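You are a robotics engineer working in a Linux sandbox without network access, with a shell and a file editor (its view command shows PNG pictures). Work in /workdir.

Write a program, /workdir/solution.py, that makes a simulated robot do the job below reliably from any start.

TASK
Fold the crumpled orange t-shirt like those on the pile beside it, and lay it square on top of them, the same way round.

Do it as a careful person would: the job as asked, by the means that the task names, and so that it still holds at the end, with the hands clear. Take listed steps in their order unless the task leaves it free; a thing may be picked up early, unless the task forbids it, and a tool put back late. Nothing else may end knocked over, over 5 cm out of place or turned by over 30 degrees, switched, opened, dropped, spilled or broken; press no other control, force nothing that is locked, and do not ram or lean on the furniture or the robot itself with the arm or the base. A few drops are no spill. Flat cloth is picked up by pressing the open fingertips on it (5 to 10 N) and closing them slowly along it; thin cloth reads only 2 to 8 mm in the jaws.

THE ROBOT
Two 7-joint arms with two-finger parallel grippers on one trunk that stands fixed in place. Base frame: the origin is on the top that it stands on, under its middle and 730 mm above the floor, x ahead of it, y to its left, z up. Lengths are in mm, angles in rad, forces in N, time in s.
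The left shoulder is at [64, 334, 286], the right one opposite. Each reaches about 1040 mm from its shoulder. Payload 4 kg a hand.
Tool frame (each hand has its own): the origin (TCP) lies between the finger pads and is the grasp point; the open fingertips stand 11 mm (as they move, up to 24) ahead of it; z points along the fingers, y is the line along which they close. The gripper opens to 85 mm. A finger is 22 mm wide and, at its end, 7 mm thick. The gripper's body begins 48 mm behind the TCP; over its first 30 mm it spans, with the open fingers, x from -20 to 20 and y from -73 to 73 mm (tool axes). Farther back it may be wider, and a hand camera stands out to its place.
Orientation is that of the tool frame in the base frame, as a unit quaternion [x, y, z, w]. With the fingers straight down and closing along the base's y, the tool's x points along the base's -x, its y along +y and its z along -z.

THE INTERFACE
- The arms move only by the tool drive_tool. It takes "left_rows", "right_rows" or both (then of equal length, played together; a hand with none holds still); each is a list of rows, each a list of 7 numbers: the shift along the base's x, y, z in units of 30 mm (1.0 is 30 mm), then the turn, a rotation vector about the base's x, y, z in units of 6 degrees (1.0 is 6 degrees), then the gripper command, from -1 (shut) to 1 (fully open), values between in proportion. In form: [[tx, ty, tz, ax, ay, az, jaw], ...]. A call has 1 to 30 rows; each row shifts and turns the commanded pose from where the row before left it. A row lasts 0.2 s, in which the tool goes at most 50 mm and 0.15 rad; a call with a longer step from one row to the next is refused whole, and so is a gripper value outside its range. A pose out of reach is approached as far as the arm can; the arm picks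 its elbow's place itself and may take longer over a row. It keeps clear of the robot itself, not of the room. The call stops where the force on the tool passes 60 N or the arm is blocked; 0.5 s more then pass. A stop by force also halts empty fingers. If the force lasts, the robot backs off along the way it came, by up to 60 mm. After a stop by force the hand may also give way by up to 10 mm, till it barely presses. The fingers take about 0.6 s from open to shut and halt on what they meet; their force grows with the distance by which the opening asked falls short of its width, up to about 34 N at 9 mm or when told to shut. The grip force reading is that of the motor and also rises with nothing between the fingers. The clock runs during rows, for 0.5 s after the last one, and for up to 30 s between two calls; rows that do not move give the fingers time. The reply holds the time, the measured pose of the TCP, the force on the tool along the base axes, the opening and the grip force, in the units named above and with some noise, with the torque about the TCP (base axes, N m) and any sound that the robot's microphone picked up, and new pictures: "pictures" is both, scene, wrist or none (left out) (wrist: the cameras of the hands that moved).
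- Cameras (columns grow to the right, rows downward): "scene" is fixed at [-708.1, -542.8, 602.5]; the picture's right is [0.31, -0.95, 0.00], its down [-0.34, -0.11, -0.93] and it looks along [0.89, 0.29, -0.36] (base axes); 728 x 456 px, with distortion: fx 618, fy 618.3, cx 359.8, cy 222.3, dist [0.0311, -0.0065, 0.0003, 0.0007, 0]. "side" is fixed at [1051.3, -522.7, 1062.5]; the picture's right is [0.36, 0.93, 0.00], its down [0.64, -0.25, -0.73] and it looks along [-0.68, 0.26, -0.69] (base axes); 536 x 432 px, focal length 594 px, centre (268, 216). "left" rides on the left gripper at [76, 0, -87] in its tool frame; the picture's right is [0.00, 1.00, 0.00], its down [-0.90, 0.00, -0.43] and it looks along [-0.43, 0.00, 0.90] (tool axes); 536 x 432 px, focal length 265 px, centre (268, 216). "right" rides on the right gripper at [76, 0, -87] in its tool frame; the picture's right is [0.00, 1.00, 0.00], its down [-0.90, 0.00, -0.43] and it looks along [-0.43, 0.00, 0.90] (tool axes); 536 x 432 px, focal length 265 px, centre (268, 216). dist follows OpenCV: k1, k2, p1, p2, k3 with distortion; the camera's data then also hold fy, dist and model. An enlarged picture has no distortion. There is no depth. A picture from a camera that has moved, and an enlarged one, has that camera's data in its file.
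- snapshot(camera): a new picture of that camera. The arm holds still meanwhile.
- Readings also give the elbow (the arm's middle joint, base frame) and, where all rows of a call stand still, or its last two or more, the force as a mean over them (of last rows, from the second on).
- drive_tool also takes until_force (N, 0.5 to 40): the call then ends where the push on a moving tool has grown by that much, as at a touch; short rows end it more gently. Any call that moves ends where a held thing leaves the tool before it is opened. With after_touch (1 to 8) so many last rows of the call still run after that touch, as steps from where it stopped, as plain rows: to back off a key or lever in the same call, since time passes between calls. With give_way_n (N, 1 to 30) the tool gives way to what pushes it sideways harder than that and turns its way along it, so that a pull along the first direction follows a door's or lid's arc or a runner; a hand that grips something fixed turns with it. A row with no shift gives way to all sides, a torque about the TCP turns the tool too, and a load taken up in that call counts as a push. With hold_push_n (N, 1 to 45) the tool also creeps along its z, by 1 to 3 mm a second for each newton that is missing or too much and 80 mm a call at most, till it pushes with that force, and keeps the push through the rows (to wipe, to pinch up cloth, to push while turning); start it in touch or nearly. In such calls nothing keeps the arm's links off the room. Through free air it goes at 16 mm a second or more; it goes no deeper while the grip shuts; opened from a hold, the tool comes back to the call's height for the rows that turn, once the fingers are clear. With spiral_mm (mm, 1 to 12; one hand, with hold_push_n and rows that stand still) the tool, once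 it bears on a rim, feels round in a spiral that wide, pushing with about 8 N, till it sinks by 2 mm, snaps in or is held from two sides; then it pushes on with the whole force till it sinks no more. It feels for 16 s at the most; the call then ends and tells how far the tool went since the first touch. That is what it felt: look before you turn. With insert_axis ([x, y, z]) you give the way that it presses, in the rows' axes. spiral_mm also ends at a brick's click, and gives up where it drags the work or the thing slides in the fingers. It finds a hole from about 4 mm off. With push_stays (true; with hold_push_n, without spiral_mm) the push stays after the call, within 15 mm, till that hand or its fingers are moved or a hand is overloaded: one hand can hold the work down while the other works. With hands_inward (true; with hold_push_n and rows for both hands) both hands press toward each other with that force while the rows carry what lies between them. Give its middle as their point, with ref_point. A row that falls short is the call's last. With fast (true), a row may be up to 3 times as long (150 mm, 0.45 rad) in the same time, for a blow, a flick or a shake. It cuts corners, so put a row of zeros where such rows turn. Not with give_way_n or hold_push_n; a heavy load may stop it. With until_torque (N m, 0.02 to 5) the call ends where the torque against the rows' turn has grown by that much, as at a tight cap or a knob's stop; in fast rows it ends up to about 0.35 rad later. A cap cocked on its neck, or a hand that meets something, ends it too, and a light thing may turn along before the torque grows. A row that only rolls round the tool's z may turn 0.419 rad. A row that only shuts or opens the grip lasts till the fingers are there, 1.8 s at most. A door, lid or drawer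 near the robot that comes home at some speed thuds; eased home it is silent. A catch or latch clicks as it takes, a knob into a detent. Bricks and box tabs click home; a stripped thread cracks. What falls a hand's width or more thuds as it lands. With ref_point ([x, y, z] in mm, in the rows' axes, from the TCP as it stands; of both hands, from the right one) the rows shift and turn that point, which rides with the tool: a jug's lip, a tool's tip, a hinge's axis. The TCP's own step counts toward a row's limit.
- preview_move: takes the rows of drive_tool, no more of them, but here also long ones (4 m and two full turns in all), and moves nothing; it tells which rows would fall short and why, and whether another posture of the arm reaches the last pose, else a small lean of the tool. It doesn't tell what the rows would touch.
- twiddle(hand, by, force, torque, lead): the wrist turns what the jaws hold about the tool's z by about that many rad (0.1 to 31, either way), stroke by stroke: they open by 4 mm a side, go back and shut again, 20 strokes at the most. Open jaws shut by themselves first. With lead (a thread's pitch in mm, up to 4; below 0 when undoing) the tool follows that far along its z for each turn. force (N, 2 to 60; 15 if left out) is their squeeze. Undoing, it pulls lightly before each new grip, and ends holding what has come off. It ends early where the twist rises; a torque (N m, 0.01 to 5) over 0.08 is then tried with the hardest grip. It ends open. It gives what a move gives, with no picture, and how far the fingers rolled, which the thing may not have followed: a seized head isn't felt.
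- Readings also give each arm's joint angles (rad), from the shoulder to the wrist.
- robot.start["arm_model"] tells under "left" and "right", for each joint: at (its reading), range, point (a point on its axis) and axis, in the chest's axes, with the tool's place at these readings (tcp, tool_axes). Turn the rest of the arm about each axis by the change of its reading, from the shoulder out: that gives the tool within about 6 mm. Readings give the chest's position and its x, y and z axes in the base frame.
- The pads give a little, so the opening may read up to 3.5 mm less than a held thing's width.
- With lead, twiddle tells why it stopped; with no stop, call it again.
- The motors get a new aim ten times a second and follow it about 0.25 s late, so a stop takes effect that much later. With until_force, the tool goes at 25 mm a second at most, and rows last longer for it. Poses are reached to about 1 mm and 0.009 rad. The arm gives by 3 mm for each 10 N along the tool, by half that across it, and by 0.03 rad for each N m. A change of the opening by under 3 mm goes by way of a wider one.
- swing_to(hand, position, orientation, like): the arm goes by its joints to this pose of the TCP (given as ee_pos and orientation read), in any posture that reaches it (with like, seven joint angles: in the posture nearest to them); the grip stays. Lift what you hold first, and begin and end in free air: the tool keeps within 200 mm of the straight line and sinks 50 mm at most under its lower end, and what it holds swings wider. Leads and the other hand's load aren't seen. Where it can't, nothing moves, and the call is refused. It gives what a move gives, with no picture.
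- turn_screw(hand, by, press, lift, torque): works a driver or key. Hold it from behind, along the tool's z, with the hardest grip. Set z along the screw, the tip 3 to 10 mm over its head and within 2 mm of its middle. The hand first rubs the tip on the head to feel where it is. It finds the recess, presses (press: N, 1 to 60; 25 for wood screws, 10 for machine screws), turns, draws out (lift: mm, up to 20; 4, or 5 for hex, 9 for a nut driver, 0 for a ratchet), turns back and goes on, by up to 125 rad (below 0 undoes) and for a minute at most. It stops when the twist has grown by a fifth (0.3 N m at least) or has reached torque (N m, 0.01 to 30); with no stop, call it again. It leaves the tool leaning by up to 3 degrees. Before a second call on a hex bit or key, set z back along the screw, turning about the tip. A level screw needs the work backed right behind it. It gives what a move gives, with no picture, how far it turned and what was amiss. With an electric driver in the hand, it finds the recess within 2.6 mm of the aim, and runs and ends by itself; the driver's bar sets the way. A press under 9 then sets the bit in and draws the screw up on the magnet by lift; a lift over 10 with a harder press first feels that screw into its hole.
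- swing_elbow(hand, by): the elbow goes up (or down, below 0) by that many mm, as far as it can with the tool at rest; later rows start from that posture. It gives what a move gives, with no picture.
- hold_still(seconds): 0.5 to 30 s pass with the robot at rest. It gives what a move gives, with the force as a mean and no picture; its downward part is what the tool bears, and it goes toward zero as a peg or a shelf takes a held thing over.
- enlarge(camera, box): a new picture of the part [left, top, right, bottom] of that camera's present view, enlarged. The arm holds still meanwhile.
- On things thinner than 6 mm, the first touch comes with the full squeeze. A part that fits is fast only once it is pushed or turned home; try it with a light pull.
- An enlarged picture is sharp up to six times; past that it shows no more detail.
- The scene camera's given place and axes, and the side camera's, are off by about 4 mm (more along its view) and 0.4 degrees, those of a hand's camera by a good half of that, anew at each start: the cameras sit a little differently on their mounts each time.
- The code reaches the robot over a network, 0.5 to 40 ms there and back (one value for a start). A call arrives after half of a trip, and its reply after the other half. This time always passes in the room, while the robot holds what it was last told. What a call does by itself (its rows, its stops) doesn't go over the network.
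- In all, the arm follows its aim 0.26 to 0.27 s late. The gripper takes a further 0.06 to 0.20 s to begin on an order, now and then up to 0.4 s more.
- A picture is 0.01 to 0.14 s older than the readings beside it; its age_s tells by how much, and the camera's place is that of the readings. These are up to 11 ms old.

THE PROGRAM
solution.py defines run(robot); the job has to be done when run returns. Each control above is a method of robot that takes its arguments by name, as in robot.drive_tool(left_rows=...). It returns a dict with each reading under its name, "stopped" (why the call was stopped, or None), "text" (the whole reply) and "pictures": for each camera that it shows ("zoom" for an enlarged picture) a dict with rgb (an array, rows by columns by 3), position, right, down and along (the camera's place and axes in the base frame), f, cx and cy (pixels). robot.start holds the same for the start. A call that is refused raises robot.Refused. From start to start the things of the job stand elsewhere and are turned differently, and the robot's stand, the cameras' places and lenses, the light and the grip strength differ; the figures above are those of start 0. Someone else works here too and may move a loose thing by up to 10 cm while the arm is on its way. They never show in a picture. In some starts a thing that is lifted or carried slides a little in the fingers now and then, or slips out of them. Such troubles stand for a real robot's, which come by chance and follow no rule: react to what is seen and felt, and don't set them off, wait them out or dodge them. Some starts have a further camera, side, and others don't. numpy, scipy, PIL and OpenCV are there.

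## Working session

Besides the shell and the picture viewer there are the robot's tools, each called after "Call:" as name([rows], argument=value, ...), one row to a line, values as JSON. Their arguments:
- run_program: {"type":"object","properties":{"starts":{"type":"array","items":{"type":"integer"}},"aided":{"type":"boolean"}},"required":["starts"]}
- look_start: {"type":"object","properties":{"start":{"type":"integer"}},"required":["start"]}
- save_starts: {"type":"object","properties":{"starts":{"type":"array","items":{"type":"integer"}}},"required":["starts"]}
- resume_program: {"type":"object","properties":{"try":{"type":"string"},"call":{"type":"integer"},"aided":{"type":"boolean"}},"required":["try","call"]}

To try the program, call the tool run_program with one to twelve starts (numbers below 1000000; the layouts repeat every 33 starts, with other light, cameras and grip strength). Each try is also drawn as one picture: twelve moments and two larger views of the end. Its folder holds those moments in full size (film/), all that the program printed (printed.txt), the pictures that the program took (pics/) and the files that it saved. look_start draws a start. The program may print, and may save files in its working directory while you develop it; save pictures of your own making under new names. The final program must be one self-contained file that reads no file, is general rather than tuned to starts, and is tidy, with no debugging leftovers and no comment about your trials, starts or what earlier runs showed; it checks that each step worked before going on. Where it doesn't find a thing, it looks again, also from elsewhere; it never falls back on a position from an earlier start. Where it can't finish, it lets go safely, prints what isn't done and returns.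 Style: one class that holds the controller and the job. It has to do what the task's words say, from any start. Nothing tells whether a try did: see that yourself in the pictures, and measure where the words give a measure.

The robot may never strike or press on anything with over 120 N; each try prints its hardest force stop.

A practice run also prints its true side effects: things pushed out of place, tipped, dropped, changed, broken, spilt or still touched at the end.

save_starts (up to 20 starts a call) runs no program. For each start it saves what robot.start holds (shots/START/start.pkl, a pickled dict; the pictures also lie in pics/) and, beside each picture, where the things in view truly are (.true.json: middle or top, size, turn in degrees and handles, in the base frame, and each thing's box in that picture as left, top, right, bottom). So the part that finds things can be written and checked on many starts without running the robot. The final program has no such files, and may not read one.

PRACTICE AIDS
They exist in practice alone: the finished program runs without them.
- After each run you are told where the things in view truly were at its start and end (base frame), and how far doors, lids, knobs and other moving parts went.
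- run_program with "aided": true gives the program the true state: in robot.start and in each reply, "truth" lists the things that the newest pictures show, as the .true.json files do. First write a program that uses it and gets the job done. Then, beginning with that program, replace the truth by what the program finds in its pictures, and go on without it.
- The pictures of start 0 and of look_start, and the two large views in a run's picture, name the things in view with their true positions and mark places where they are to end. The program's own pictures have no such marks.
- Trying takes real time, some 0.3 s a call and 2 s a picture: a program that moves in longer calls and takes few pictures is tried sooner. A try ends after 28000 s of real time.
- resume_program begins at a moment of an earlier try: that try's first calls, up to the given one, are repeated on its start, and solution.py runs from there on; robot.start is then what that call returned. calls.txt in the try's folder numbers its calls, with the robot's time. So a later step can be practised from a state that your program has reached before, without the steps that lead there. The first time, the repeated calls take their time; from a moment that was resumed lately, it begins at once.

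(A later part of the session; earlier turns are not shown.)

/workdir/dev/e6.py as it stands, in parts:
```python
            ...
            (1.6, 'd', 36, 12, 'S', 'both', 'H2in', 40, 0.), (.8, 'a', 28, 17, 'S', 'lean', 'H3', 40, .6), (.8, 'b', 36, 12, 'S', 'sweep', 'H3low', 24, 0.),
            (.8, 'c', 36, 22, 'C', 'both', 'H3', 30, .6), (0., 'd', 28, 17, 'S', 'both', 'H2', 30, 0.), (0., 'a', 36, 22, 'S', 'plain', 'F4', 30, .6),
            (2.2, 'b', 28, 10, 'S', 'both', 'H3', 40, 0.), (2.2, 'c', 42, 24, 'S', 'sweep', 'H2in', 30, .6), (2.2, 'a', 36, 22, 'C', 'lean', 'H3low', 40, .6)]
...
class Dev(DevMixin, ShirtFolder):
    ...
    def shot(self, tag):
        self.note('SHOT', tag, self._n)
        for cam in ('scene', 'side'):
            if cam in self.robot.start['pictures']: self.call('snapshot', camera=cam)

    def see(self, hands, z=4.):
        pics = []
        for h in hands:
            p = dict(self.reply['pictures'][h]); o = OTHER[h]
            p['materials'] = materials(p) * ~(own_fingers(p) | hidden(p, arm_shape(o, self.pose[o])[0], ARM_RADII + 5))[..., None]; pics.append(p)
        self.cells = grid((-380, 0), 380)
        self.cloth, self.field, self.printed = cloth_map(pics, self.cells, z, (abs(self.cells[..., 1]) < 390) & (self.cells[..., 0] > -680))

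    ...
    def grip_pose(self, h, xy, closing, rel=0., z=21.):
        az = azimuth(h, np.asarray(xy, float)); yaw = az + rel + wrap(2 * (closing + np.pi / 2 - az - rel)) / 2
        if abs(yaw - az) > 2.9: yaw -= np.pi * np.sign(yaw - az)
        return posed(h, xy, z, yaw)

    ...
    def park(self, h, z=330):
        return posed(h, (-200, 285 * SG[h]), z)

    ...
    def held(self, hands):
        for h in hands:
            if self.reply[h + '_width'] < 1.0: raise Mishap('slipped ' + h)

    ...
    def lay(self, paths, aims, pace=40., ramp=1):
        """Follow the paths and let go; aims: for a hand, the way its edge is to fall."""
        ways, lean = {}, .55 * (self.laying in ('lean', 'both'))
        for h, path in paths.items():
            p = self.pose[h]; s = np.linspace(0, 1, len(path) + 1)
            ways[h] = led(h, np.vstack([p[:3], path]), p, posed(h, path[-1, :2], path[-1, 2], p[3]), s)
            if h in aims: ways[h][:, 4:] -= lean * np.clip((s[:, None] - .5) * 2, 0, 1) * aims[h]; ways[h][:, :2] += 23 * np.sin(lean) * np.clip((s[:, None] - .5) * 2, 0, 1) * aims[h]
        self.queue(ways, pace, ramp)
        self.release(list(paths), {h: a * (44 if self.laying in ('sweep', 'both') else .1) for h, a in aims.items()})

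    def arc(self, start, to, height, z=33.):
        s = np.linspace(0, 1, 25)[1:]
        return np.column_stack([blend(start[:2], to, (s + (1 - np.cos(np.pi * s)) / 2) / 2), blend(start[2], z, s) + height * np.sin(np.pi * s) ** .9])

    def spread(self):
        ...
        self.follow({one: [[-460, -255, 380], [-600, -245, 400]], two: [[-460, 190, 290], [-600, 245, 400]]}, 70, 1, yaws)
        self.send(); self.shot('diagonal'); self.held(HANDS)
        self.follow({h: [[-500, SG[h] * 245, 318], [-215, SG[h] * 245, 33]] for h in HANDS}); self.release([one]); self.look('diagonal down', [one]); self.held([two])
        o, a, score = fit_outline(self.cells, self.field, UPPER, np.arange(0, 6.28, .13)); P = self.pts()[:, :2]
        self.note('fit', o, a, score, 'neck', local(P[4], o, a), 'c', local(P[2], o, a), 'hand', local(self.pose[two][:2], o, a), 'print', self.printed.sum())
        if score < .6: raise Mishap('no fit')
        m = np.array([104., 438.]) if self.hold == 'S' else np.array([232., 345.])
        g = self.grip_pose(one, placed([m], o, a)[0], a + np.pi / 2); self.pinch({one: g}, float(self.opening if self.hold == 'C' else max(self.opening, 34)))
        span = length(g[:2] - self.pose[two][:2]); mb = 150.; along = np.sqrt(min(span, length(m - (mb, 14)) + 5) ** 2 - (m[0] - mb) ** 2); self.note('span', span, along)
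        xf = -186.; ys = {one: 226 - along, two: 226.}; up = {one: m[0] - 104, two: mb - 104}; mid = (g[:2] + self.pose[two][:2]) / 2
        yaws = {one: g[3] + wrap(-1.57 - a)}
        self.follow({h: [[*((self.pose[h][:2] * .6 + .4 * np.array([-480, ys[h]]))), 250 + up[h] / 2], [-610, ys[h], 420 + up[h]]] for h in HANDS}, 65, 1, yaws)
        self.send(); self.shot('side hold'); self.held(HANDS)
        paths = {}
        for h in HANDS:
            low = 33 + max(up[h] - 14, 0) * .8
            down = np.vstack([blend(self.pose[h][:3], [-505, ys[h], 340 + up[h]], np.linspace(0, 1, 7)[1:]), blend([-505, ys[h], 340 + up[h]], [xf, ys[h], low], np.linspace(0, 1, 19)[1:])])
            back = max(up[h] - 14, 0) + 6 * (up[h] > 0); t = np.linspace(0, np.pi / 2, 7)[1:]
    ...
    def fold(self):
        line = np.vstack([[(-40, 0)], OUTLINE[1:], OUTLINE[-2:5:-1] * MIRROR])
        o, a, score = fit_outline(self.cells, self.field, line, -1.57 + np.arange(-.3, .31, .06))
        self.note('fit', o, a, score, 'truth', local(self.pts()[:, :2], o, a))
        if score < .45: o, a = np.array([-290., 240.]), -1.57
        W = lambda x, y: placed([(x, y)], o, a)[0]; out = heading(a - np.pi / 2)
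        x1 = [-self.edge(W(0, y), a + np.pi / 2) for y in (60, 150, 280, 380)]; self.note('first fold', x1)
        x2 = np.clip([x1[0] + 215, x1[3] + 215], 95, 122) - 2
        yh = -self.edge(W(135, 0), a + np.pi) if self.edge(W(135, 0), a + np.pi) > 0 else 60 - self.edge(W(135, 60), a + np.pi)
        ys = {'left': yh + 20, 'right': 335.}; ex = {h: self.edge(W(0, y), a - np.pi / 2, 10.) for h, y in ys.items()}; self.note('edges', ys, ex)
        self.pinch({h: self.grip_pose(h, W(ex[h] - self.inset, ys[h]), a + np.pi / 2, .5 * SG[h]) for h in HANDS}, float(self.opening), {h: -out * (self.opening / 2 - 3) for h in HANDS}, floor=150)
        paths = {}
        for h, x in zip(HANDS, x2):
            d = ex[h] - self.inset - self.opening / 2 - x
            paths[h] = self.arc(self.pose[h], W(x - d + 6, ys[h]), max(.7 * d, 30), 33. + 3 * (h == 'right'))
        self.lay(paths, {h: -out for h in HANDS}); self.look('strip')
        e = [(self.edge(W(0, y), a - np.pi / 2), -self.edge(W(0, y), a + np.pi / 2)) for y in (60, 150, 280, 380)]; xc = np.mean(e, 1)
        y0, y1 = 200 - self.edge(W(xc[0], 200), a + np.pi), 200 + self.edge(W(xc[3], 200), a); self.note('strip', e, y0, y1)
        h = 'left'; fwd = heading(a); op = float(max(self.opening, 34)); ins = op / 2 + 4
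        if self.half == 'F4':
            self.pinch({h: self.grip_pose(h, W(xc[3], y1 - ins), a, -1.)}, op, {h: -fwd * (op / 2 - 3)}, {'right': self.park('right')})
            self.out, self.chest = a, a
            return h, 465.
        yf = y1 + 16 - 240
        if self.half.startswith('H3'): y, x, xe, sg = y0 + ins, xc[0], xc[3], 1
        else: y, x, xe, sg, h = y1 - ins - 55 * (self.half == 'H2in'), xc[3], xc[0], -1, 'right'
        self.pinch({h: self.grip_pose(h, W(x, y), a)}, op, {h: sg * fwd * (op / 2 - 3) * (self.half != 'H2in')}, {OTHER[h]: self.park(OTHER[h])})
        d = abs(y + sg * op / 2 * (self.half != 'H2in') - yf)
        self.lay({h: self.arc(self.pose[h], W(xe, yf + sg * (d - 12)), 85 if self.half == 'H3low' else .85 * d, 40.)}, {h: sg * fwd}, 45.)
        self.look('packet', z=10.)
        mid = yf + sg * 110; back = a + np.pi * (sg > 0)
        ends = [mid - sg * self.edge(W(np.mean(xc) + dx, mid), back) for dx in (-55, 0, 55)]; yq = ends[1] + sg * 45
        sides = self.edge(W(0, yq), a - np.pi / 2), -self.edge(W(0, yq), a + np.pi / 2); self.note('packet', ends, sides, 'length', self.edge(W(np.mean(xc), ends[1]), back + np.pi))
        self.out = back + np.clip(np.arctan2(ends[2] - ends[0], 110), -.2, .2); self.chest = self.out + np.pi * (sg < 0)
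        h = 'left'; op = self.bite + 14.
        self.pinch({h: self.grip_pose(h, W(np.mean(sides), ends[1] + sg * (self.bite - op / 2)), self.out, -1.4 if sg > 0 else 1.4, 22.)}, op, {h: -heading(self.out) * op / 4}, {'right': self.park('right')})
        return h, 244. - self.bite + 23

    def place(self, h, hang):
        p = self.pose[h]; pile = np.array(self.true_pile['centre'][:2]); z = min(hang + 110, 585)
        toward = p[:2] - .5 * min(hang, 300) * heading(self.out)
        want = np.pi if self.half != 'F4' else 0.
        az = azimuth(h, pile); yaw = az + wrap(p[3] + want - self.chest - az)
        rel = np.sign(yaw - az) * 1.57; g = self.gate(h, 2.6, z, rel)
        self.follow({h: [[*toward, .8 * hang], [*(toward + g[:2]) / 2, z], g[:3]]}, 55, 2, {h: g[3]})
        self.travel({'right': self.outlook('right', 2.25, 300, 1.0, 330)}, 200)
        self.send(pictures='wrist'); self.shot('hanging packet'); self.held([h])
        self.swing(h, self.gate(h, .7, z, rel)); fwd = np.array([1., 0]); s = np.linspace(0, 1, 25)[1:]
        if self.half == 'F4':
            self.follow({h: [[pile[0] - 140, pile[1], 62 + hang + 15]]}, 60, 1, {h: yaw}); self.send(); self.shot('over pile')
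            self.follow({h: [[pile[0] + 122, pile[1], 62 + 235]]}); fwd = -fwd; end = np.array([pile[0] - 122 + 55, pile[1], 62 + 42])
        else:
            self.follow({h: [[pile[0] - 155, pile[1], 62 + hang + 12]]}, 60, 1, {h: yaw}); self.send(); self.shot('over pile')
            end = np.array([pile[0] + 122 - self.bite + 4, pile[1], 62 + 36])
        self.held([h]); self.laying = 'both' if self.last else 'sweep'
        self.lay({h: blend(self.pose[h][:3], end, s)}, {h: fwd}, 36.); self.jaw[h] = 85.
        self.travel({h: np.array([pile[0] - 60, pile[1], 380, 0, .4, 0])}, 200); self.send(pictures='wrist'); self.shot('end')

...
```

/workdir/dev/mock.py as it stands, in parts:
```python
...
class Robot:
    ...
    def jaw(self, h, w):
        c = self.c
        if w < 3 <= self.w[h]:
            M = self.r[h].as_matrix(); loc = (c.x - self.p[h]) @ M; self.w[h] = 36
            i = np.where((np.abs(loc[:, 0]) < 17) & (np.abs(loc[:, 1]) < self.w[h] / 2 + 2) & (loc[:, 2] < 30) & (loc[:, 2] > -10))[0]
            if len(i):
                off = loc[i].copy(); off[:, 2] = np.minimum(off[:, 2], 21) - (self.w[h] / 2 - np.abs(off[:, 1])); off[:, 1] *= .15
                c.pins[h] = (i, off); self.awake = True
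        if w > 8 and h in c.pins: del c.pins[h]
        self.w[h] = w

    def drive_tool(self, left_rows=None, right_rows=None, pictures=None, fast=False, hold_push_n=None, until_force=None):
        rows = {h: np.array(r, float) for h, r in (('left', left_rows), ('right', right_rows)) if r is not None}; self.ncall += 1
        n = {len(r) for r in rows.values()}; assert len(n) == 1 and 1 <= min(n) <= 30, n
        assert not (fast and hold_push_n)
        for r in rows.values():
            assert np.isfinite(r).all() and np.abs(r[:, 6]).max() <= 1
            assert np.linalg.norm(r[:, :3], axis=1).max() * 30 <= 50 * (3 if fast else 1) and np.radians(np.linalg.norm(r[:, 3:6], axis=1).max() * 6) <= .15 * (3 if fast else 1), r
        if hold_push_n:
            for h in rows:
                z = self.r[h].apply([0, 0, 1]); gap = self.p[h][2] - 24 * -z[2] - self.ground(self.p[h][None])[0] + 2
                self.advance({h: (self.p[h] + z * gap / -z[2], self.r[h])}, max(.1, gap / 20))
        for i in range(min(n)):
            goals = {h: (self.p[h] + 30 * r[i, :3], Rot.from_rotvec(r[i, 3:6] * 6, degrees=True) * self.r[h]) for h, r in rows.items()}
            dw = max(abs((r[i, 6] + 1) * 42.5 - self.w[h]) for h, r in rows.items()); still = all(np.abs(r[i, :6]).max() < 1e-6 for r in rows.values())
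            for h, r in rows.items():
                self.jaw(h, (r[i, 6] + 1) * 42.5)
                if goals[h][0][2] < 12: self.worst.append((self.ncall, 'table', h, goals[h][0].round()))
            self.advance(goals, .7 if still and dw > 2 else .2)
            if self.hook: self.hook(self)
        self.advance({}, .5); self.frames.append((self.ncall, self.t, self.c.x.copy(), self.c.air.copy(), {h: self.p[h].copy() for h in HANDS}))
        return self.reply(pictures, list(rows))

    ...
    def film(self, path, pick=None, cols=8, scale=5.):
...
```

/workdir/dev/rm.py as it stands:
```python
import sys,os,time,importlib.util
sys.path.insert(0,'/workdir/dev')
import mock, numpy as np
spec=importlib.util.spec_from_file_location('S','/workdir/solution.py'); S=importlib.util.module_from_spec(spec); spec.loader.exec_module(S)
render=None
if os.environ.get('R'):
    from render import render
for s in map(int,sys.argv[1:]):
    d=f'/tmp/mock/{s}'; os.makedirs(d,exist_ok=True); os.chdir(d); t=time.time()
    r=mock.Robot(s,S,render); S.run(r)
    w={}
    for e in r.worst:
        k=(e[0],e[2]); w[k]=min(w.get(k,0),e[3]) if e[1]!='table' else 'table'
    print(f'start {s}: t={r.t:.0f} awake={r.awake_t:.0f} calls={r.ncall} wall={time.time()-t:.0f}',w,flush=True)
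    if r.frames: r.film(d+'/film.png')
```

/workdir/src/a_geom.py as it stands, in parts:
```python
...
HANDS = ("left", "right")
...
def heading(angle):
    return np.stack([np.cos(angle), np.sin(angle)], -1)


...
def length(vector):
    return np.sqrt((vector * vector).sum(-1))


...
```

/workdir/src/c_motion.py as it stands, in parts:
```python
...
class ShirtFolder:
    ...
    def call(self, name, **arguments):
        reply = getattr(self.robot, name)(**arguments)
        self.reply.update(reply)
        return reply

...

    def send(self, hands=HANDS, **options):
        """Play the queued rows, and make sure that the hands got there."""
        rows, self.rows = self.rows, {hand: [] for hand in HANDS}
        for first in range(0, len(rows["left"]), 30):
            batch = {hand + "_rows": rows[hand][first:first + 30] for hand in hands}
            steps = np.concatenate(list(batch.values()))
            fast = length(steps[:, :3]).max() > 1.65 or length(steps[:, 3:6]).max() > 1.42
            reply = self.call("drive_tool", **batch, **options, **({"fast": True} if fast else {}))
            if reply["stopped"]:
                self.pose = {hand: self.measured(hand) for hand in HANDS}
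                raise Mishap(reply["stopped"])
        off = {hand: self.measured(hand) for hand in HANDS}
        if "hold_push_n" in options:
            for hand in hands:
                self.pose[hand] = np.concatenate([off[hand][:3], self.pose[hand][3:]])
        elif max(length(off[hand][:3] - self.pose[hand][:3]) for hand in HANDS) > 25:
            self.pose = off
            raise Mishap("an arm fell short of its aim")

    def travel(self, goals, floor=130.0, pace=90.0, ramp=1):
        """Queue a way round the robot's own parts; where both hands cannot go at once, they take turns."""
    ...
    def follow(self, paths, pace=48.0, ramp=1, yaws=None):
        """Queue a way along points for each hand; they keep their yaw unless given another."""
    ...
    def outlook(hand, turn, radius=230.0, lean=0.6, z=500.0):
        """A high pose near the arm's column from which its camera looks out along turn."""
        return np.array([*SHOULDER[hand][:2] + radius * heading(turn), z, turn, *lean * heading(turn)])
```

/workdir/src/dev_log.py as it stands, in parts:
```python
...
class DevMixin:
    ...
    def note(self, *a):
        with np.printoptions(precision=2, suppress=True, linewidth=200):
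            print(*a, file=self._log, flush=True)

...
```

View /workdir/dev/o.png

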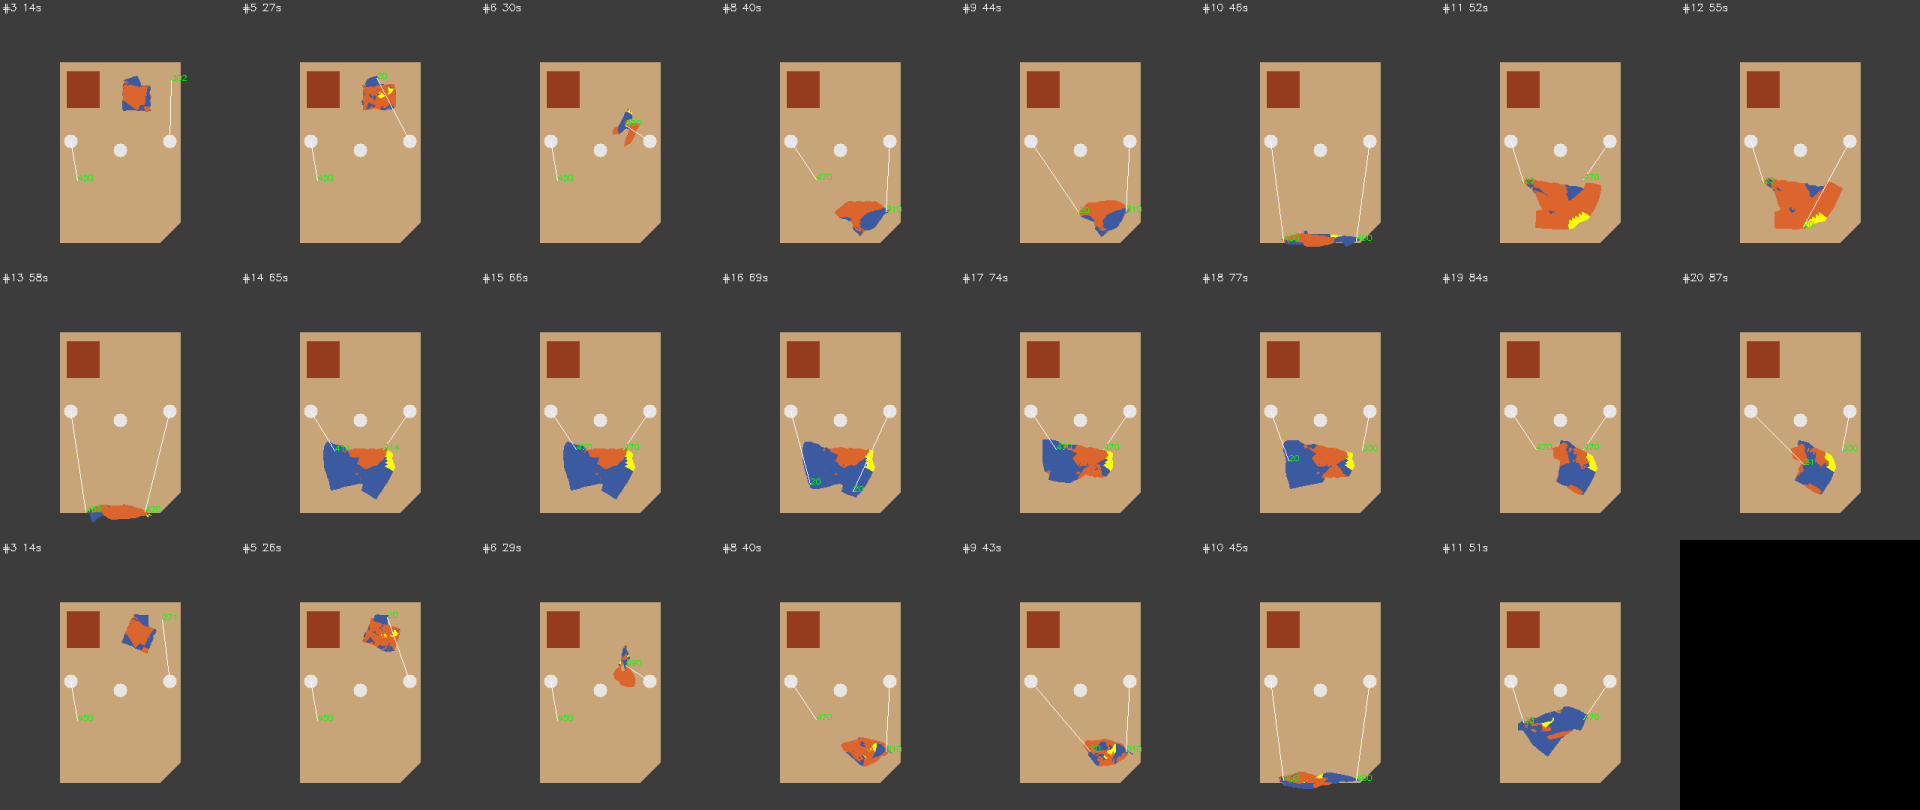

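```bash
cd /workdir && python3 - <<'E'
s=open('dev/mock.py').read()
s=s.replace("""            if len(i):
                off""","""            if len(i) and (not self.awake or any(self.p[k][2] > 150 for k in c.pins)):
                corner = min(c.key[:4], key=lambda k: np.linalg.norm(c.x[k] - self.p[h]) - .3 * max([np.linalg.norm(c.uv[k] - c.uv[v[0][0]]) for v in c.pins.values()] + [0]))
                if np.linalg.norm(c.x[corner] - self.p[h]) < 90: i = np.where(np.linalg.norm(c.uv - c.uv[corner], axis=1) < 36)[0]; loc[i] = np.clip(loc[i] - loc[i].mean(0), -15, 15) + (0, 0, 18)
            if len(i):
                off""")
s=s.replace("off[:, 2] = np.minimum(off[:, 2], 21) - (self.w[h] / 2 - np.abs(off[:, 1])); off[:, 1] *= .15","off[:, 2] = np.minimum(off[:, 2], 21) - .3 * (self.w[h] / 2 - np.abs(off[:, 1])); off[:, 1] *= .8")
s=s.replace("""            for h, r in rows.items():
                self.jaw(h, (r[i, 6] + 1) * 42.5)""","""            for h, r in rows.items():
                self.jaw(h, (r[i, 6] + 1) * 42.5)""")
open('dev/mock.py','w').write(s)
s=open('dev/e6.py').read()
s=s.replace("xf = -186.; ys = {one: 226 - along, two: 226.}","xf = -186.; y = 226. + {'H3': 90, 'H2': -85, 'F4': 60}[self.half[:2]]; self.y = y; ys = {one: y - along, two: y}")
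s=s.replace("o, a = np.array([-290., 240.]), -1.57","o, a = np.array([-290., self.y + 14]), -1.57")
s=s.replace("""        self.lay({h: self.arc(self.pose[h], W(xe,""","""        self.laying = 'sweep'
        self.lay({h: self.arc(self.pose[h], W(xe,""")
s=s.replace("""{h: -heading(self.out) * op / 4}, {'right': self.park('right')})""","""{h: -heading(self.out) * op / 4}, {'right': self.park('right')} if sg < 0 else None)""")
s=s.replace("""        self.follow({h: [[*toward, .8 * hang], [*(toward + g[:2]) / 2, z], g[:3]]}, 55, 2, {h: g[3]})
        self.travel({'right': self.outlook('right', 2.25, 300, 1.0, 330)}, 200)
        self.send(pictures='wrist'); self.shot('hanging packet'); self.held([h])
""","""        toward[1] = max(toward[1], 40)
        self.follow({h: [[*(p[:2] + .7 * (toward - p[:2])), .55 * hang], [*toward, hang + 30]]}, 55, 1)
        self.send(pictures='wrist'); self.shot('hanging packet'); self.held([h])
        self.follow({h: [[*(toward + g[:2]) / 2 + (-20, 30), z], g[:3]]}, 55, 1, {h: g[3]}); self.send()
""")
s=s.replace("self.grip_pose(h, W(xc[3], y1 - ins), a, -1.)","self.grip_pose(h, W(xc[3], y1 - ins), a, -1.2)")
s=s.replace("{'H3': 90, 'H2': -85, 'F4': 60}","{'H3': 90, 'H2': -85, 'F4': 115}")
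open('dev/e6.py','w').write(s)
E
cat src/a_geom.py src/b_sight.py src/c_motion.py src/dev_log.py dev/e6.py > solution.py
(R=1 python3 dev/rm.py 4 5 8 9 10 12 > /tmp/a.txt 2>&1 &  R=1 python3 dev/rm.py 14 16 20 28 31 32 >/tmp/b.txt 2>&1; wait; cat /tmp/a.txt /tmp/b.txt) | sed 's/([1-4], 23): -[0-9]*, //g'
```

```text
variant 0 (1.6, 'a', 36, 22, 'S', 'sweep', 'H3', 30, 0.0)
ENDED Mishap('no fit')
start 4: t=51 awake=25 calls=11 wall=2 {(8, 27): -12}
variant 1 (1.6, 'b', 36, 22, 'S', 'lean', 'H3low', 30, 0.6)
ENDED Mishap('no fit')
start 5: t=51 awake=26 calls=11 wall=2 {(8, 27): -12}
variant 2 (1.6, 'c', 28, 17, 'S', 'sweep', 'H2', 40, 0.6)
start 8: t=107 awake=81 calls=25 wall=6 {(8, 27): -12, (19, 26): -37, (19, 25): -31, (20, 7): -9}
variant 3 (1.6, 'd', 36, 12, 'S', 'both', 'H2in', 40, 0.0)
start 9: t=103 awake=78 calls=25 wall=6 {(8, 27): -12, (17, 19): -58}
variant 4 (0.8, 'a', 28, 17, 'S', 'lean', 'H3', 40, 0.6)
ENDED Mishap('no fit')
start 10: t=51 awake=25 calls=11 wall=2 {(8, 27): -12}
variant 5 (0.8, 'b', 36, 12, 'S', 'sweep', 'H3low', 24, 0.0)
start 12: t=103 awake=77 calls=25 wall=6 {(8, 27): -12, (18, 4): -18, (19, 7): -10}
variant 6 (0.8, 'c', 36, 22, 'C', 'both', 'H3', 30, 0.6)
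start 14: t=106 awake=79 calls=25 wall=6 {(8, 27): -12, (14, 27): -19, (14, 20): -7, (17, 1): -89}
variant 7 (0.0, 'd', 28, 17, 'S', 'both', 'H2', 30, 0.0)
start 16: t=105 awake=80 calls=25 wall=6 {(8, 27): -12, (17, 19): -55}
variant 8 (0.0, 'a', 36, 22, 'S', 'plain', 'F4', 30, 0.6)
start 20: t=97 awake=71 calls=24 wall=5 {(8, 27): -12, (14, 4): -11, (23, 1): -176}
variant 9 (2.2, 'b', 28, 10, 'S', 'both', 'H3', 40, 0.0)
start 28: t=105 awake=80 calls=25 wall=6 {(8, 27): -12, (17, 27): -56, (17, 28): -53, (17, 1): -77, (17, 29): -35, (19, 7): -17, (19, 8): -7}
variant 10 (2.2, 'c', 42, 24, 'S', 'sweep', 'H2in', 30, 0.6)
start 31: t=104 awake=80 calls=25 wall=5 {(8, 27): -12, (21, 5): -9}
variant 11 (2.2, 'a', 36, 22, 'C', 'lean', 'H3low', 40, 0.6)
start 32: t=105 awake=79 calls=25 wall=6 {(8, 27): -12, (17, 27): -11}
```

```bash
cd /workdir && python3 - <<'E'
s=open('dev/e6.py').read()
s=s.replace("if h in aims: ways","if h in aims and h == 'left': ways")
s=s.replace("(0., 'a', 36, 22, 'S', 'plain', 'F4', 30, .6)","(0., 'a', 36, 22, 'S', 'plain', 'F4', 30, 0.)")
s=s.replace("{h: a * (44 if self.laying in ('sweep', 'both') else .1)","{h: a * (44 if self.laying in ('sweep', 'both') else .5)")
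open('dev/e6.py','w').write(s)
E
cat src/a_geom.py src/b_sight.py src/c_motion.py src/dev_log.py dev/e6.py > solution.py
(R=1 python3 dev/rm.py 8 9 12 14 > /tmp/a.txt 2>&1 &  R=1 python3 dev/rm.py  16 20 28 32 >/tmp/b.txt 2>&1; wait; cat /tmp/a.txt /tmp/b.txt) | sed 's/([1-4], 23): -[0-9]*, //g'
python3 - <<'E'
import cv2,numpy as np
a=[cv2.imread(f'/tmp/mock/{s}/film.png')[360:] for s in (12,16)]; cv2.imwrite('dev/o.png',cv2.resize(np.vstack(a),None,fx=.75,fy=.75,interpolation=cv2.INTER_AREA))
E
```

```text
variant 2 (1.6, 'c', 28, 17, 'S', 'sweep', 'H2', 40, 0.6)
start 8: t=107 awake=81 calls=25 wall=6 {(8, 27): -12, (19, 26): -37, (19, 25): -31, (20, 7): -9}
variant 3 (1.6, 'd', 36, 12, 'S', 'both', 'H2in', 40, 0.0)
start 9: t=104 awake=79 calls=25 wall=6 {(8, 27): -12}
variant 5 (0.8, 'b', 36, 12, 'S', 'sweep', 'H3low', 24, 0.0)
start 12: t=103 awake=77 calls=25 wall=6 {(8, 27): -12, (18, 4): -18, (19, 7): -10}
variant 6 (0.8, 'c', 36, 22, 'C', 'both', 'H3', 30, 0.6)
start 14: t=106 awake=79 calls=25 wall=6 {(8, 27): -12, (14, 27): -19, (17, 1): -82}
variant 7 (0.0, 'd', 28, 17, 'S', 'both', 'H2', 30, 0.0)
start 16: t=105 awake=80 calls=25 wall=6 {(8, 27): -12}
variant 8 (0.0, 'a', 36, 22, 'S', 'plain', 'F4', 30, 0.0)
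start 20: t=97 awake=71 calls=24 wall=5 {(8, 27): -12, (14, 4): -11}
variant 9 (2.2, 'b', 28, 10, 'S', 'both', 'H3', 40, 0.0)
start 28: t=105 awake=79 calls=25 wall=6 {(8, 27): -12, (17, 1): -77, (19, 7): -17, (19, 8): -4}
variant 11 (2.2, 'a', 36, 22, 'C', 'lean', 'H3low', 40, 0.6)
start 32: t=105 awake=79 calls=25 wall=6 {(8, 27): -12}
```

View /workdir/dev/o.png

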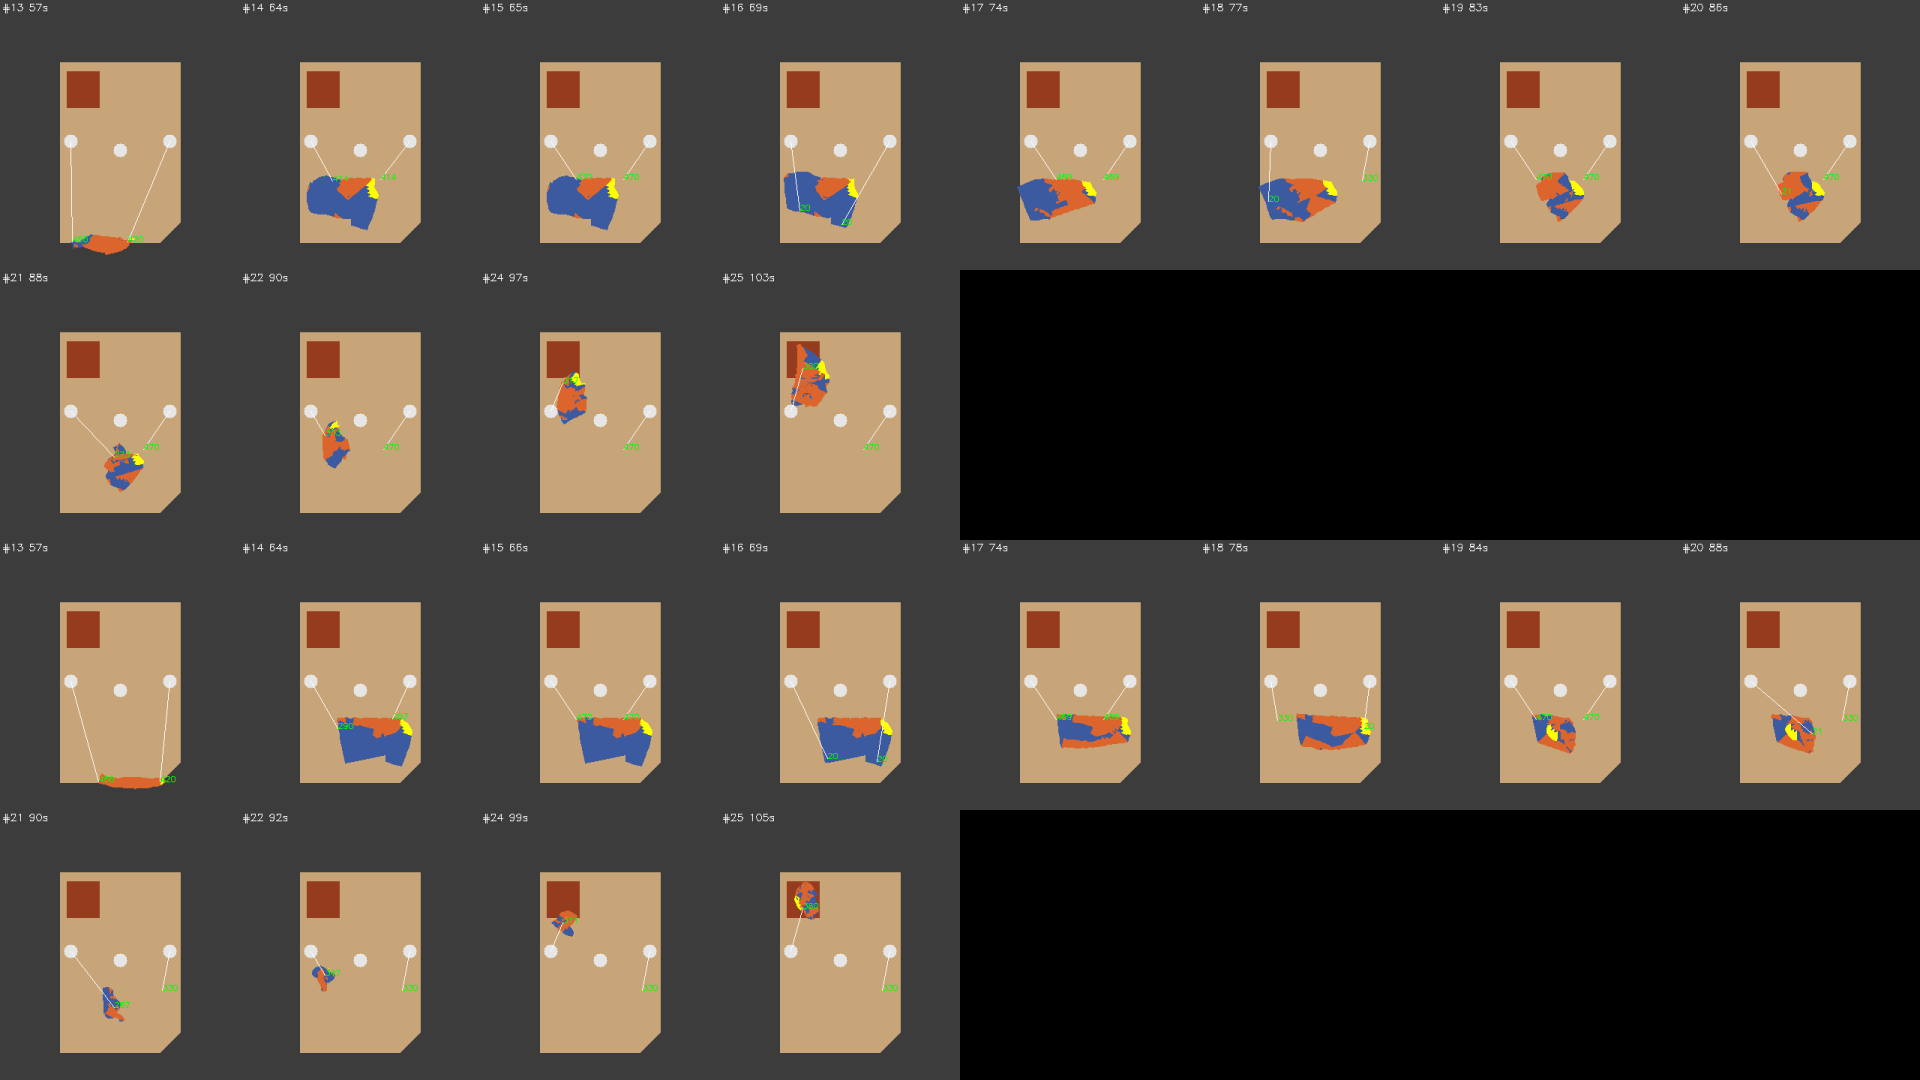

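```bash
cd /workdir && python3 - <<'E'
s=open('dev/e6.py').read()
s=s.replace("along = np.sqrt(min(span, length(m - (mb, 14)) + 5) ** 2 - (m[0] - mb) ** 2)","along = np.clip(np.sqrt(span ** 2 - (m[0] - mb) ** 2), *((404, 422) if self.hold == 'S' else (308, 325)))")
s=s.replace("""    def see(self""","""    def send(self, hands=HANDS, **options):
        try: super().send(hands, **options)
        except Mishap as e:
            self.note('MISHAP', e)
            if 'fell short' not in str(e): raise

    def see(self""")
open('dev/e6.py','w').write(s)
s=open('src/c_motion.py').read()
s=s.replace("""            reply = self.call("drive_tool", **batch, **options, **({"fast": True} if fast else {}))""","""            last = first + 30 >= len(rows["left"])
            reply = self.call("drive_tool", **batch, **(options if last else {}), **({"fast": True} if fast else {}))""")
open('src/c_motion.py','w').write(s)
E
cat src/a_geom.py src/b_sight.py src/c_motion.py src/dev_log.py dev/e6.py > solution.py
R=1 python3 dev/rm.py 16 20 32
```

```text
variant 7 (0.0, 'd', 28, 17, 'S', 'both', 'H2', 30, 0.0)
start 16: t=105 awake=80 calls=25 wall=5 {(8, 27): -12}
variant 8 (0.0, 'a', 36, 22, 'S', 'plain', 'F4', 30, 0.0)
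start 20: t=97 awake=71 calls=24 wall=5 {(1, 23): -16, (2, 23): -16, (3, 23): -16, (4, 23): -15, (8, 27): -12, (14, 4): -11, (20, 10): -3}
variant 11 (2.2, 'a', 36, 22, 'C', 'lean', 'H3low', 40, 0.6)
start 32: t=105 awake=79 calls=25 wall=6 {(8, 27): -12}
```

Call:
run_program(starts=[4,5,8,9,10,12,14,16,20,28,31,32], aided=true)

```text
start 4: the program ran to its end; ended at 129 s after 48 calls; force stops 0; side effects: none; picture: runs/010_start4/film.png
truly, at the start (base frame, mm): orange junior crew t-shirt middle [345.0, -110.0, 26.0], its own corners (two of the hem, then the upper outer ends) [[324.0, -54.0, 6.0], [370.0, -82.0, 2.0], [311.0, -118.0, 1.0], [491.0, -114.0, 7.0]], the middle of its top edge [382.0, -151.0, 2.0], 20% lying open; folded orange t-shirt middle [403.0, 247.0, 52.0], turned 90.0 degrees; folded orange t-shirt middle [403.0, 246.0, 31.0], turned 91.0 degrees; folded orange t-shirt middle [400.0, 254.0, 10.0], turned 89.0 degrees
truly, at the end (base frame, mm): orange junior crew t-shirt middle [398.0, 236.0, 82.0], its own corners (two of the hem, then the upper outer ends) [[282.0, 159.0, 53.0], [281.0, 291.0, 62.0], [367.0, 186.0, 86.0], [405.0, 259.0, 85.0]], the middle of its top edge [302.0, 231.0, 64.0], 24% lying open; folded orange t-shirt middle [403.0, 247.0, 52.0], turned 90.0 degrees; folded orange t-shirt middle [403.0, 246.0, 31.0], turned 91.0 degrees; folded orange t-shirt middle [400.0, 254.0, 10.0], turned 89.0 degrees
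variant 0 (1.6, 'a', 36, 22, 'S', 'sweep', 'H3', 30, 0.0)

start 5: the program ran to its end; ended at 101 s after 44 calls; force stops 0; side effects: crew tee is still touched; picture: runs/010_start5/film.png
truly, at the start (base frame, mm): orange junior crew t-shirt middle [359.0, -127.0, 26.0], its own corners (two of the hem, then the upper outer ends) [[360.0, -68.0, 6.0], [392.0, -110.0, 2.0], [324.0, -123.0, 1.0], [493.0, -184.0, 7.0]], the middle of its top edge [378.0, -179.0, 2.0], 20% lying open; folded orange t-shirt middle [403.0, 247.0, 52.0], turned 90.0 degrees; folded orange t-shirt middle [403.0, 246.0, 31.0], turned 91.0 degrees; folded orange t-shirt middle [400.0, 254.0, 10.0], turned 89.0 degrees
truly, at the end (base frame, mm): orange junior crew t-shirt middle [-145.0, 200.0, 109.0], its own corners (two of the hem, then the upper outer ends) [[-81.0, 255.0, 261.0], [-41.0, 241.0, 231.0], [-221.0, 219.0, 10.0], [-181.0, 179.0, 25.0]], the middle of its top edge [-269.0, 120.0, 2.0], 28% lying open
variant 1 (1.6, 'b', 36, 22, 'S', 'lean', 'H3low', 30, 0.6)
ENDED Refused('it found no way there; nothing moved')

start 8: the program ran to its end; ended at 124 s after 49 calls; force stops 0; side effects: none; picture: runs/010_start8/film.png
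truly, at the start (base frame, mm): orange junior crew t-shirt middle [365.0, -78.0, 26.0], its own corners (two of the hem, then the upper outer ends) [[367.0, -19.0, 6.0], [398.0, -62.0, 2.0], [330.0, -73.0, 1.0], [498.0, -137.0, 7.0]], the middle of its top edge [383.0, -130.0, 2.0], 20% lying open; folded orange t-shirt middle [403.0, 247.0, 52.0], turned 90.0 degrees; folded orange t-shirt middle [403.0, 246.0, 31.0], turned 91.0 degrees; folded orange t-shirt middle [400.0, 254.0, 10.0], turned 89.0 degrees
truly, at the end (base frame, mm): orange junior crew t-shirt middle [386.0, 243.0, 79.0], its own corners (two of the hem, then the upper outer ends) [[246.0, 181.0, 2.0], [253.0, 286.0, 25.0], [398.0, 203.0, 94.0], [418.0, 240.0, 75.0]], the middle of its top edge [330.0, 257.0, 91.0], 24% lying open; folded orange t-shirt middle [403.0, 247.0, 52.0], turned 90.0 degrees; folded orange t-shirt middle [403.0, 246.0, 31.0], turned 91.0 degrees; folded orange t-shirt middle [400.0, 254.0, 10.0], turned 89.0 degrees
variant 2 (1.6, 'c', 28, 17, 'S', 'sweep', 'H2', 40, 0.6)

start 9: the program ran to its end; ended at 135 s after 48 calls; force stops 0; side effects: none; picture: runs/010_start9/film.png
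truly, at the start (base frame, mm): orange junior crew t-shirt middle [369.0, -88.0, 26.0], its own corners (two of the hem, then the upper outer ends) [[328.0, -45.0, 6.0], [381.0, -53.0, 2.0], [341.0, -109.0, 1.0], [505.0, -36.0, 7.0]], the middle of its top edge [419.0, -112.0, 2.0], 20% lying open; folded orange t-shirt middle [403.0, 247.0, 52.0], turned 90.0 degrees; folded orange t-shirt middle [403.0, 246.0, 31.0], turned 91.0 degrees; folded orange t-shirt middle [400.0, 254.0, 10.0], turned 89.0 degrees
truly, at the end (base frame, mm): orange junior crew t-shirt middle [389.0, 245.0, 80.0], its own corners (two of the hem, then the upper outer ends) [[259.0, 217.0, 36.0], [266.0, 308.0, 47.0], [370.0, 220.0, 102.0], [320.0, 179.0, 68.0]], the middle of its top edge [289.0, 273.0, 73.0], 24% lying open; folded orange t-shirt middle [403.0, 247.0, 52.0], turned 90.0 degrees; folded orange t-shirt middle [403.0, 246.0, 31.0], turned 91.0 degrees; folded orange t-shirt middle [400.0, 254.0, 10.0], turned 89.0 degrees
variant 3 (1.6, 'd', 36, 12, 'S', 'both', 'H2in', 40, 0.0)

start 10: the program ran to its end; ended at 54 s after 17 calls; force stops 0; side effects: crew tee is still touched; picture: runs/010_start10/film.png
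truly, at the start (base frame, mm): orange junior crew t-shirt middle [412.0, -115.0, 26.0], its own corners (two of the hem, then the upper outer ends) [[396.0, -58.0, 6.0], [439.0, -89.0, 2.0], [378.0, -121.0, 1.0], [558.0, -131.0, 7.0]], the middle of its top edge [446.0, -159.0, 2.0], 20% lying open; folded orange t-shirt middle [403.0, 247.0, 52.0], turned 90.0 degrees; folded orange t-shirt middle [403.0, 246.0, 31.0], turned 91.0 degrees; folded orange t-shirt middle [400.0, 254.0, 10.0], turned 89.0 degrees
truly, at the end (base frame, mm): orange junior crew t-shirt middle [-461.0, 164.0, 86.0], its own corners (two of the hem, then the upper outer ends) [[-447.0, 116.0, 6.0], [-521.0, 207.0, 2.0], [-482.0, 221.0, 47.0], [-499.0, 23.0, 3.0]], the middle of its top edge [-497.0, 187.0, 26.0], 11% lying open
variant 4 (0.8, 'a', 28, 17, 'S', 'lean', 'H3', 40, 0.6)
ENDED Mishap('stopped in row 8 (right hand): the held thing left the tool; the commanded pose is now the measured one')

start 12: the program ran to its end; ended at 124 s after 48 calls; force stops 0; side effects: none; picture: runs/010_start12/film.png
truly, at the start (base frame, mm): orange junior crew t-shirt middle [330.0, -20.0, 26.0], its own corners (two of the hem, then the upper outer ends) [[305.0, 34.0, 6.0], [353.0, 10.0, 2.0], [297.0, -31.0, 1.0], [476.0, -14.0, 7.0]], the middle of its top edge [370.0, -59.0, 2.0], 20% lying open; folded orange t-shirt middle [403.0, 247.0, 52.0], turned 90.0 degrees; folded orange t-shirt middle [403.0, 246.0, 31.0], turned 91.0 degrees; folded orange t-shirt middle [400.0, 254.0, 10.0], turned 89.0 degrees
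truly, at the end (base frame, mm): orange junior crew t-shirt middle [403.0, 250.0, 84.0], its own corners (two of the hem, then the upper outer ends) [[309.0, 213.0, 64.0], [304.0, 296.0, 66.0], [385.0, 230.0, 83.0], [356.0, 128.0, 51.0]], the middle of its top edge [288.0, 279.0, 65.0], 25% lying open; folded orange t-shirt middle [403.0, 247.0, 52.0], turned 90.0 degrees; folded orange t-shirt middle [403.0, 246.0, 31.0], turned 91.0 degrees; folded orange t-shirt middle [400.0, 254.0, 10.0], turned 89.0 degrees
variant 5 (0.8, 'b', 36, 12, 'S', 'sweep', 'H3low', 24, 0.0)

start 14: the program ran to its end; ended at 120 s after 48 calls; force stops 0; side effects: none; picture: runs/010_start14/film.png
truly, at the start (base frame, mm): orange junior crew t-shirt middle [377.0, -93.0, 26.0], its own corners (two of the hem, then the upper outer ends) [[365.0, -35.0, 6.0], [406.0, -69.0, 2.0], [343.0, -97.0, 1.0], [521.0, -119.0, 7.0]], the middle of its top edge [407.0, -140.0, 2.0], 21% lying open; folded orange t-shirt middle [403.0, 247.0, 52.0], turned 90.0 degrees; folded orange t-shirt middle [403.0, 246.0, 31.0], turned 91.0 degrees; folded orange t-shirt middle [400.0, 254.0, 10.0], turned 89.0 degrees
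truly, at the end (base frame, mm): orange junior crew t-shirt middle [211.0, 214.0, 30.0], its own corners (two of the hem, then the upper outer ends) [[254.0, 257.0, 24.0], [480.0, 269.0, 74.0], [136.0, 178.0, 16.0], [143.0, 199.0, 23.0]], the middle of its top edge [41.0, 123.0, 2.0], 40% lying open; folded orange t-shirt middle [403.0, 247.0, 52.0], turned 90.0 degrees; folded orange t-shirt middle [403.0, 246.0, 31.0], turned 91.0 degrees; folded orange t-shirt middle [400.0, 254.0, 10.0], turned 89.0 degrees
variant 6 (0.8, 'c', 36, 22, 'C', 'both', 'H3', 30, 0.6)

start 16: the program ran to its end; ended at 60 s after 22 calls; force stops 0; side effects: crew tee is still touched; picture: runs/010_start16/film.png
truly, at the start (base frame, mm): orange junior crew t-shirt middle [392.0, -112.0, 26.0], its own corners (two of the hem, then the upper outer ends) [[384.0, -53.0, 6.0], [423.0, -90.0, 2.0], [357.0, -112.0, 1.0], [533.0, -149.0, 7.0]], the middle of its top edge [418.0, -160.0, 2.0], 20% lying open; folded orange t-shirt middle [403.0, 247.0, 52.0], turned 90.0 degrees; folded orange t-shirt middle [403.0, 246.0, 31.0], turned 91.0 degrees; folded orange t-shirt middle [400.0, 254.0, 10.0], turned 89.0 degrees
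truly, at the end (base frame, mm): orange junior crew t-shirt middle [-261.0, 125.0, 12.0], its own corners (two of the hem, then the upper outer ends) [[-417.0, 55.0, 7.0], [-334.0, 249.0, 4.0], [-378.0, 273.0, 17.0], [-124.0, -69.0, 13.0]], the middle of its top edge [-332.0, 27.0, 24.0], 41% lying open
variant 7 (0.0, 'd', 28, 17, 'S', 'both', 'H2', 30, 0.0)
ENDED Mishap('no fit')

start 20: the program ran to its end; ended at 59 s after 17 calls; force stops 0; side effects: crew tee is still touched; picture: runs/010_start20/film.png
truly, at the start (base frame, mm): orange junior crew t-shirt middle [334.0, -85.0, 26.0], its own corners (two of the hem, then the upper outer ends) [[309.0, -31.0, 6.0], [357.0, -55.0, 2.0], [301.0, -96.0, 1.0], [480.0, -77.0, 7.0]], the middle of its top edge [374.0, -123.0, 2.0], 20% lying open; folded orange t-shirt middle [403.0, 247.0, 52.0], turned 90.0 degrees; folded orange t-shirt middle [403.0, 246.0, 31.0], turned 91.0 degrees; folded orange t-shirt middle [400.0, 254.0, 10.0], turned 89.0 degrees
truly, at the end (base frame, mm): orange junior crew t-shirt middle [-489.0, -168.0, 103.0], its own corners (two of the hem, then the upper outer ends) [[-611.0, -228.0, 5.0], [-442.0, -93.0, 1.0], [-506.0, -1.0, 1.0], [-497.0, -269.0, 371.0]], the middle of its top edge [-528.0, -227.0, 114.0], 23% lying open
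variant 8 (0.0, 'a', 36, 22, 'S', 'plain', 'F4', 30, 0.0)
ENDED Mishap('stopped in row 9 (left hand): the held thing left the tool; the commanded pose is now the measured one')

start 28: the program ran to its end; ended at 114 s after 44 calls; force stops 0; side effects: crew tee is still touched; picture: runs/010_start28/film.png
truly, at the start (base frame, mm): orange junior crew t-shirt middle [318.0, -93.0, 26.0], its own corners (two of the hem, then the upper outer ends) [[304.0, -35.0, 6.0], [346.0, -68.0, 2.0], [284.0, -97.0, 1.0], [463.0, -113.0, 7.0]], the middle of its top edge [350.0, -138.0, 2.0], 20% lying open; folded orange t-shirt middle [403.0, 247.0, 52.0], turned 90.0 degrees; folded orange t-shirt middle [403.0, 246.0, 31.0], turned 91.0 degrees; folded orange t-shirt middle [400.0, 254.0, 10.0], turned 89.0 degrees
truly, at the end (base frame, mm): orange junior crew t-shirt middle [-145.0, 199.0, 103.0], its own corners (two of the hem, then the upper outer ends) [[-168.0, 285.0, 190.0], [-73.0, 243.0, 294.0], [-208.0, 204.0, 9.0], [-164.0, 149.0, 26.0]], the middle of its top edge [-253.0, 96.0, 2.0], 27% lying open
variant 9 (2.2, 'b', 28, 10, 'S', 'both', 'H3', 40, 0.0)
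ENDED Refused('it found no way there; nothing moved')

start 31: the program ran to its end; ended at 122 s after 48 calls; force stops 0; side effects: none; picture: runs/010_start31/film.png
truly, at the start (base frame, mm): orange junior crew t-shirt middle [399.0, -123.0, 26.0], its own corners (two of the hem, then the upper outer ends) [[366.0, -74.0, 6.0], [417.0, -90.0, 2.0], [368.0, -139.0, 1.0], [542.0, -94.0, 7.0]], the middle of its top edge [444.0, -155.0, 2.0], 20% lying open; folded orange t-shirt middle [403.0, 247.0, 52.0], turned 90.0 degrees; folded orange t-shirt middle [403.0, 246.0, 31.0], turned 91.0 degrees; folded orange t-shirt middle [400.0, 254.0, 10.0], turned 89.0 degrees
truly, at the end (base frame, mm): orange junior crew t-shirt middle [377.0, 249.0, 83.0], its own corners (two of the hem, then the upper outer ends) [[259.0, 199.0, 31.0], [266.0, 264.0, 56.0], [309.0, 230.0, 91.0], [325.0, 268.0, 84.0]], the middle of its top edge [278.0, 293.0, 73.0], 23% lying open; folded orange t-shirt middle [403.0, 247.0, 52.0], turned 90.0 degrees; folded orange t-shirt middle [403.0, 246.0, 31.0], turned 91.0 degrees; folded orange t-shirt middle [400.0, 254.0, 10.0], turned 89.0 degrees
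variant 10 (2.2, 'c', 42, 24, 'S', 'sweep', 'H2in', 30, 0.6)

start 32: the program ran to its end; ended at 79 s after 24 calls; force stops 0; side effects: crew tee is still touched; picture: runs/010_start32/film.png
truly, at the start (base frame, mm): orange junior crew t-shirt middle [365.0, -112.0, 26.0], its own corners (two of the hem, then the upper outer ends) [[334.0, -61.0, 6.0], [384.0, -80.0, 2.0], [333.0, -126.0, 1.0], [509.0, -90.0, 7.0]], the middle of its top edge [408.0, -146.0, 2.0], 21% lying open; folded orange t-shirt middle [403.0, 247.0, 52.0], turned 90.0 degrees; folded orange t-shirt middle [403.0, 246.0, 31.0], turned 91.0 degrees; folded orange t-shirt middle [400.0, 254.0, 10.0], turned 89.0 degrees
truly, at the end (base frame, mm): orange junior crew t-shirt middle [-358.0, 15.0, 9.0], its own corners (two of the hem, then the upper outer ends) [[-421.0, 71.0, 8.0], [-239.0, 267.0, 8.0], [-574.0, 153.0, 8.0], [-235.0, -257.0, 12.0]], the middle of its top edge [-475.0, -117.0, 2.0], 63% lying open
variant 11 (2.2, 'a', 36, 22, 'C', 'lean', 'H3low', 40, 0.6)
ENDED Mishap('nothing in the jaws')
```

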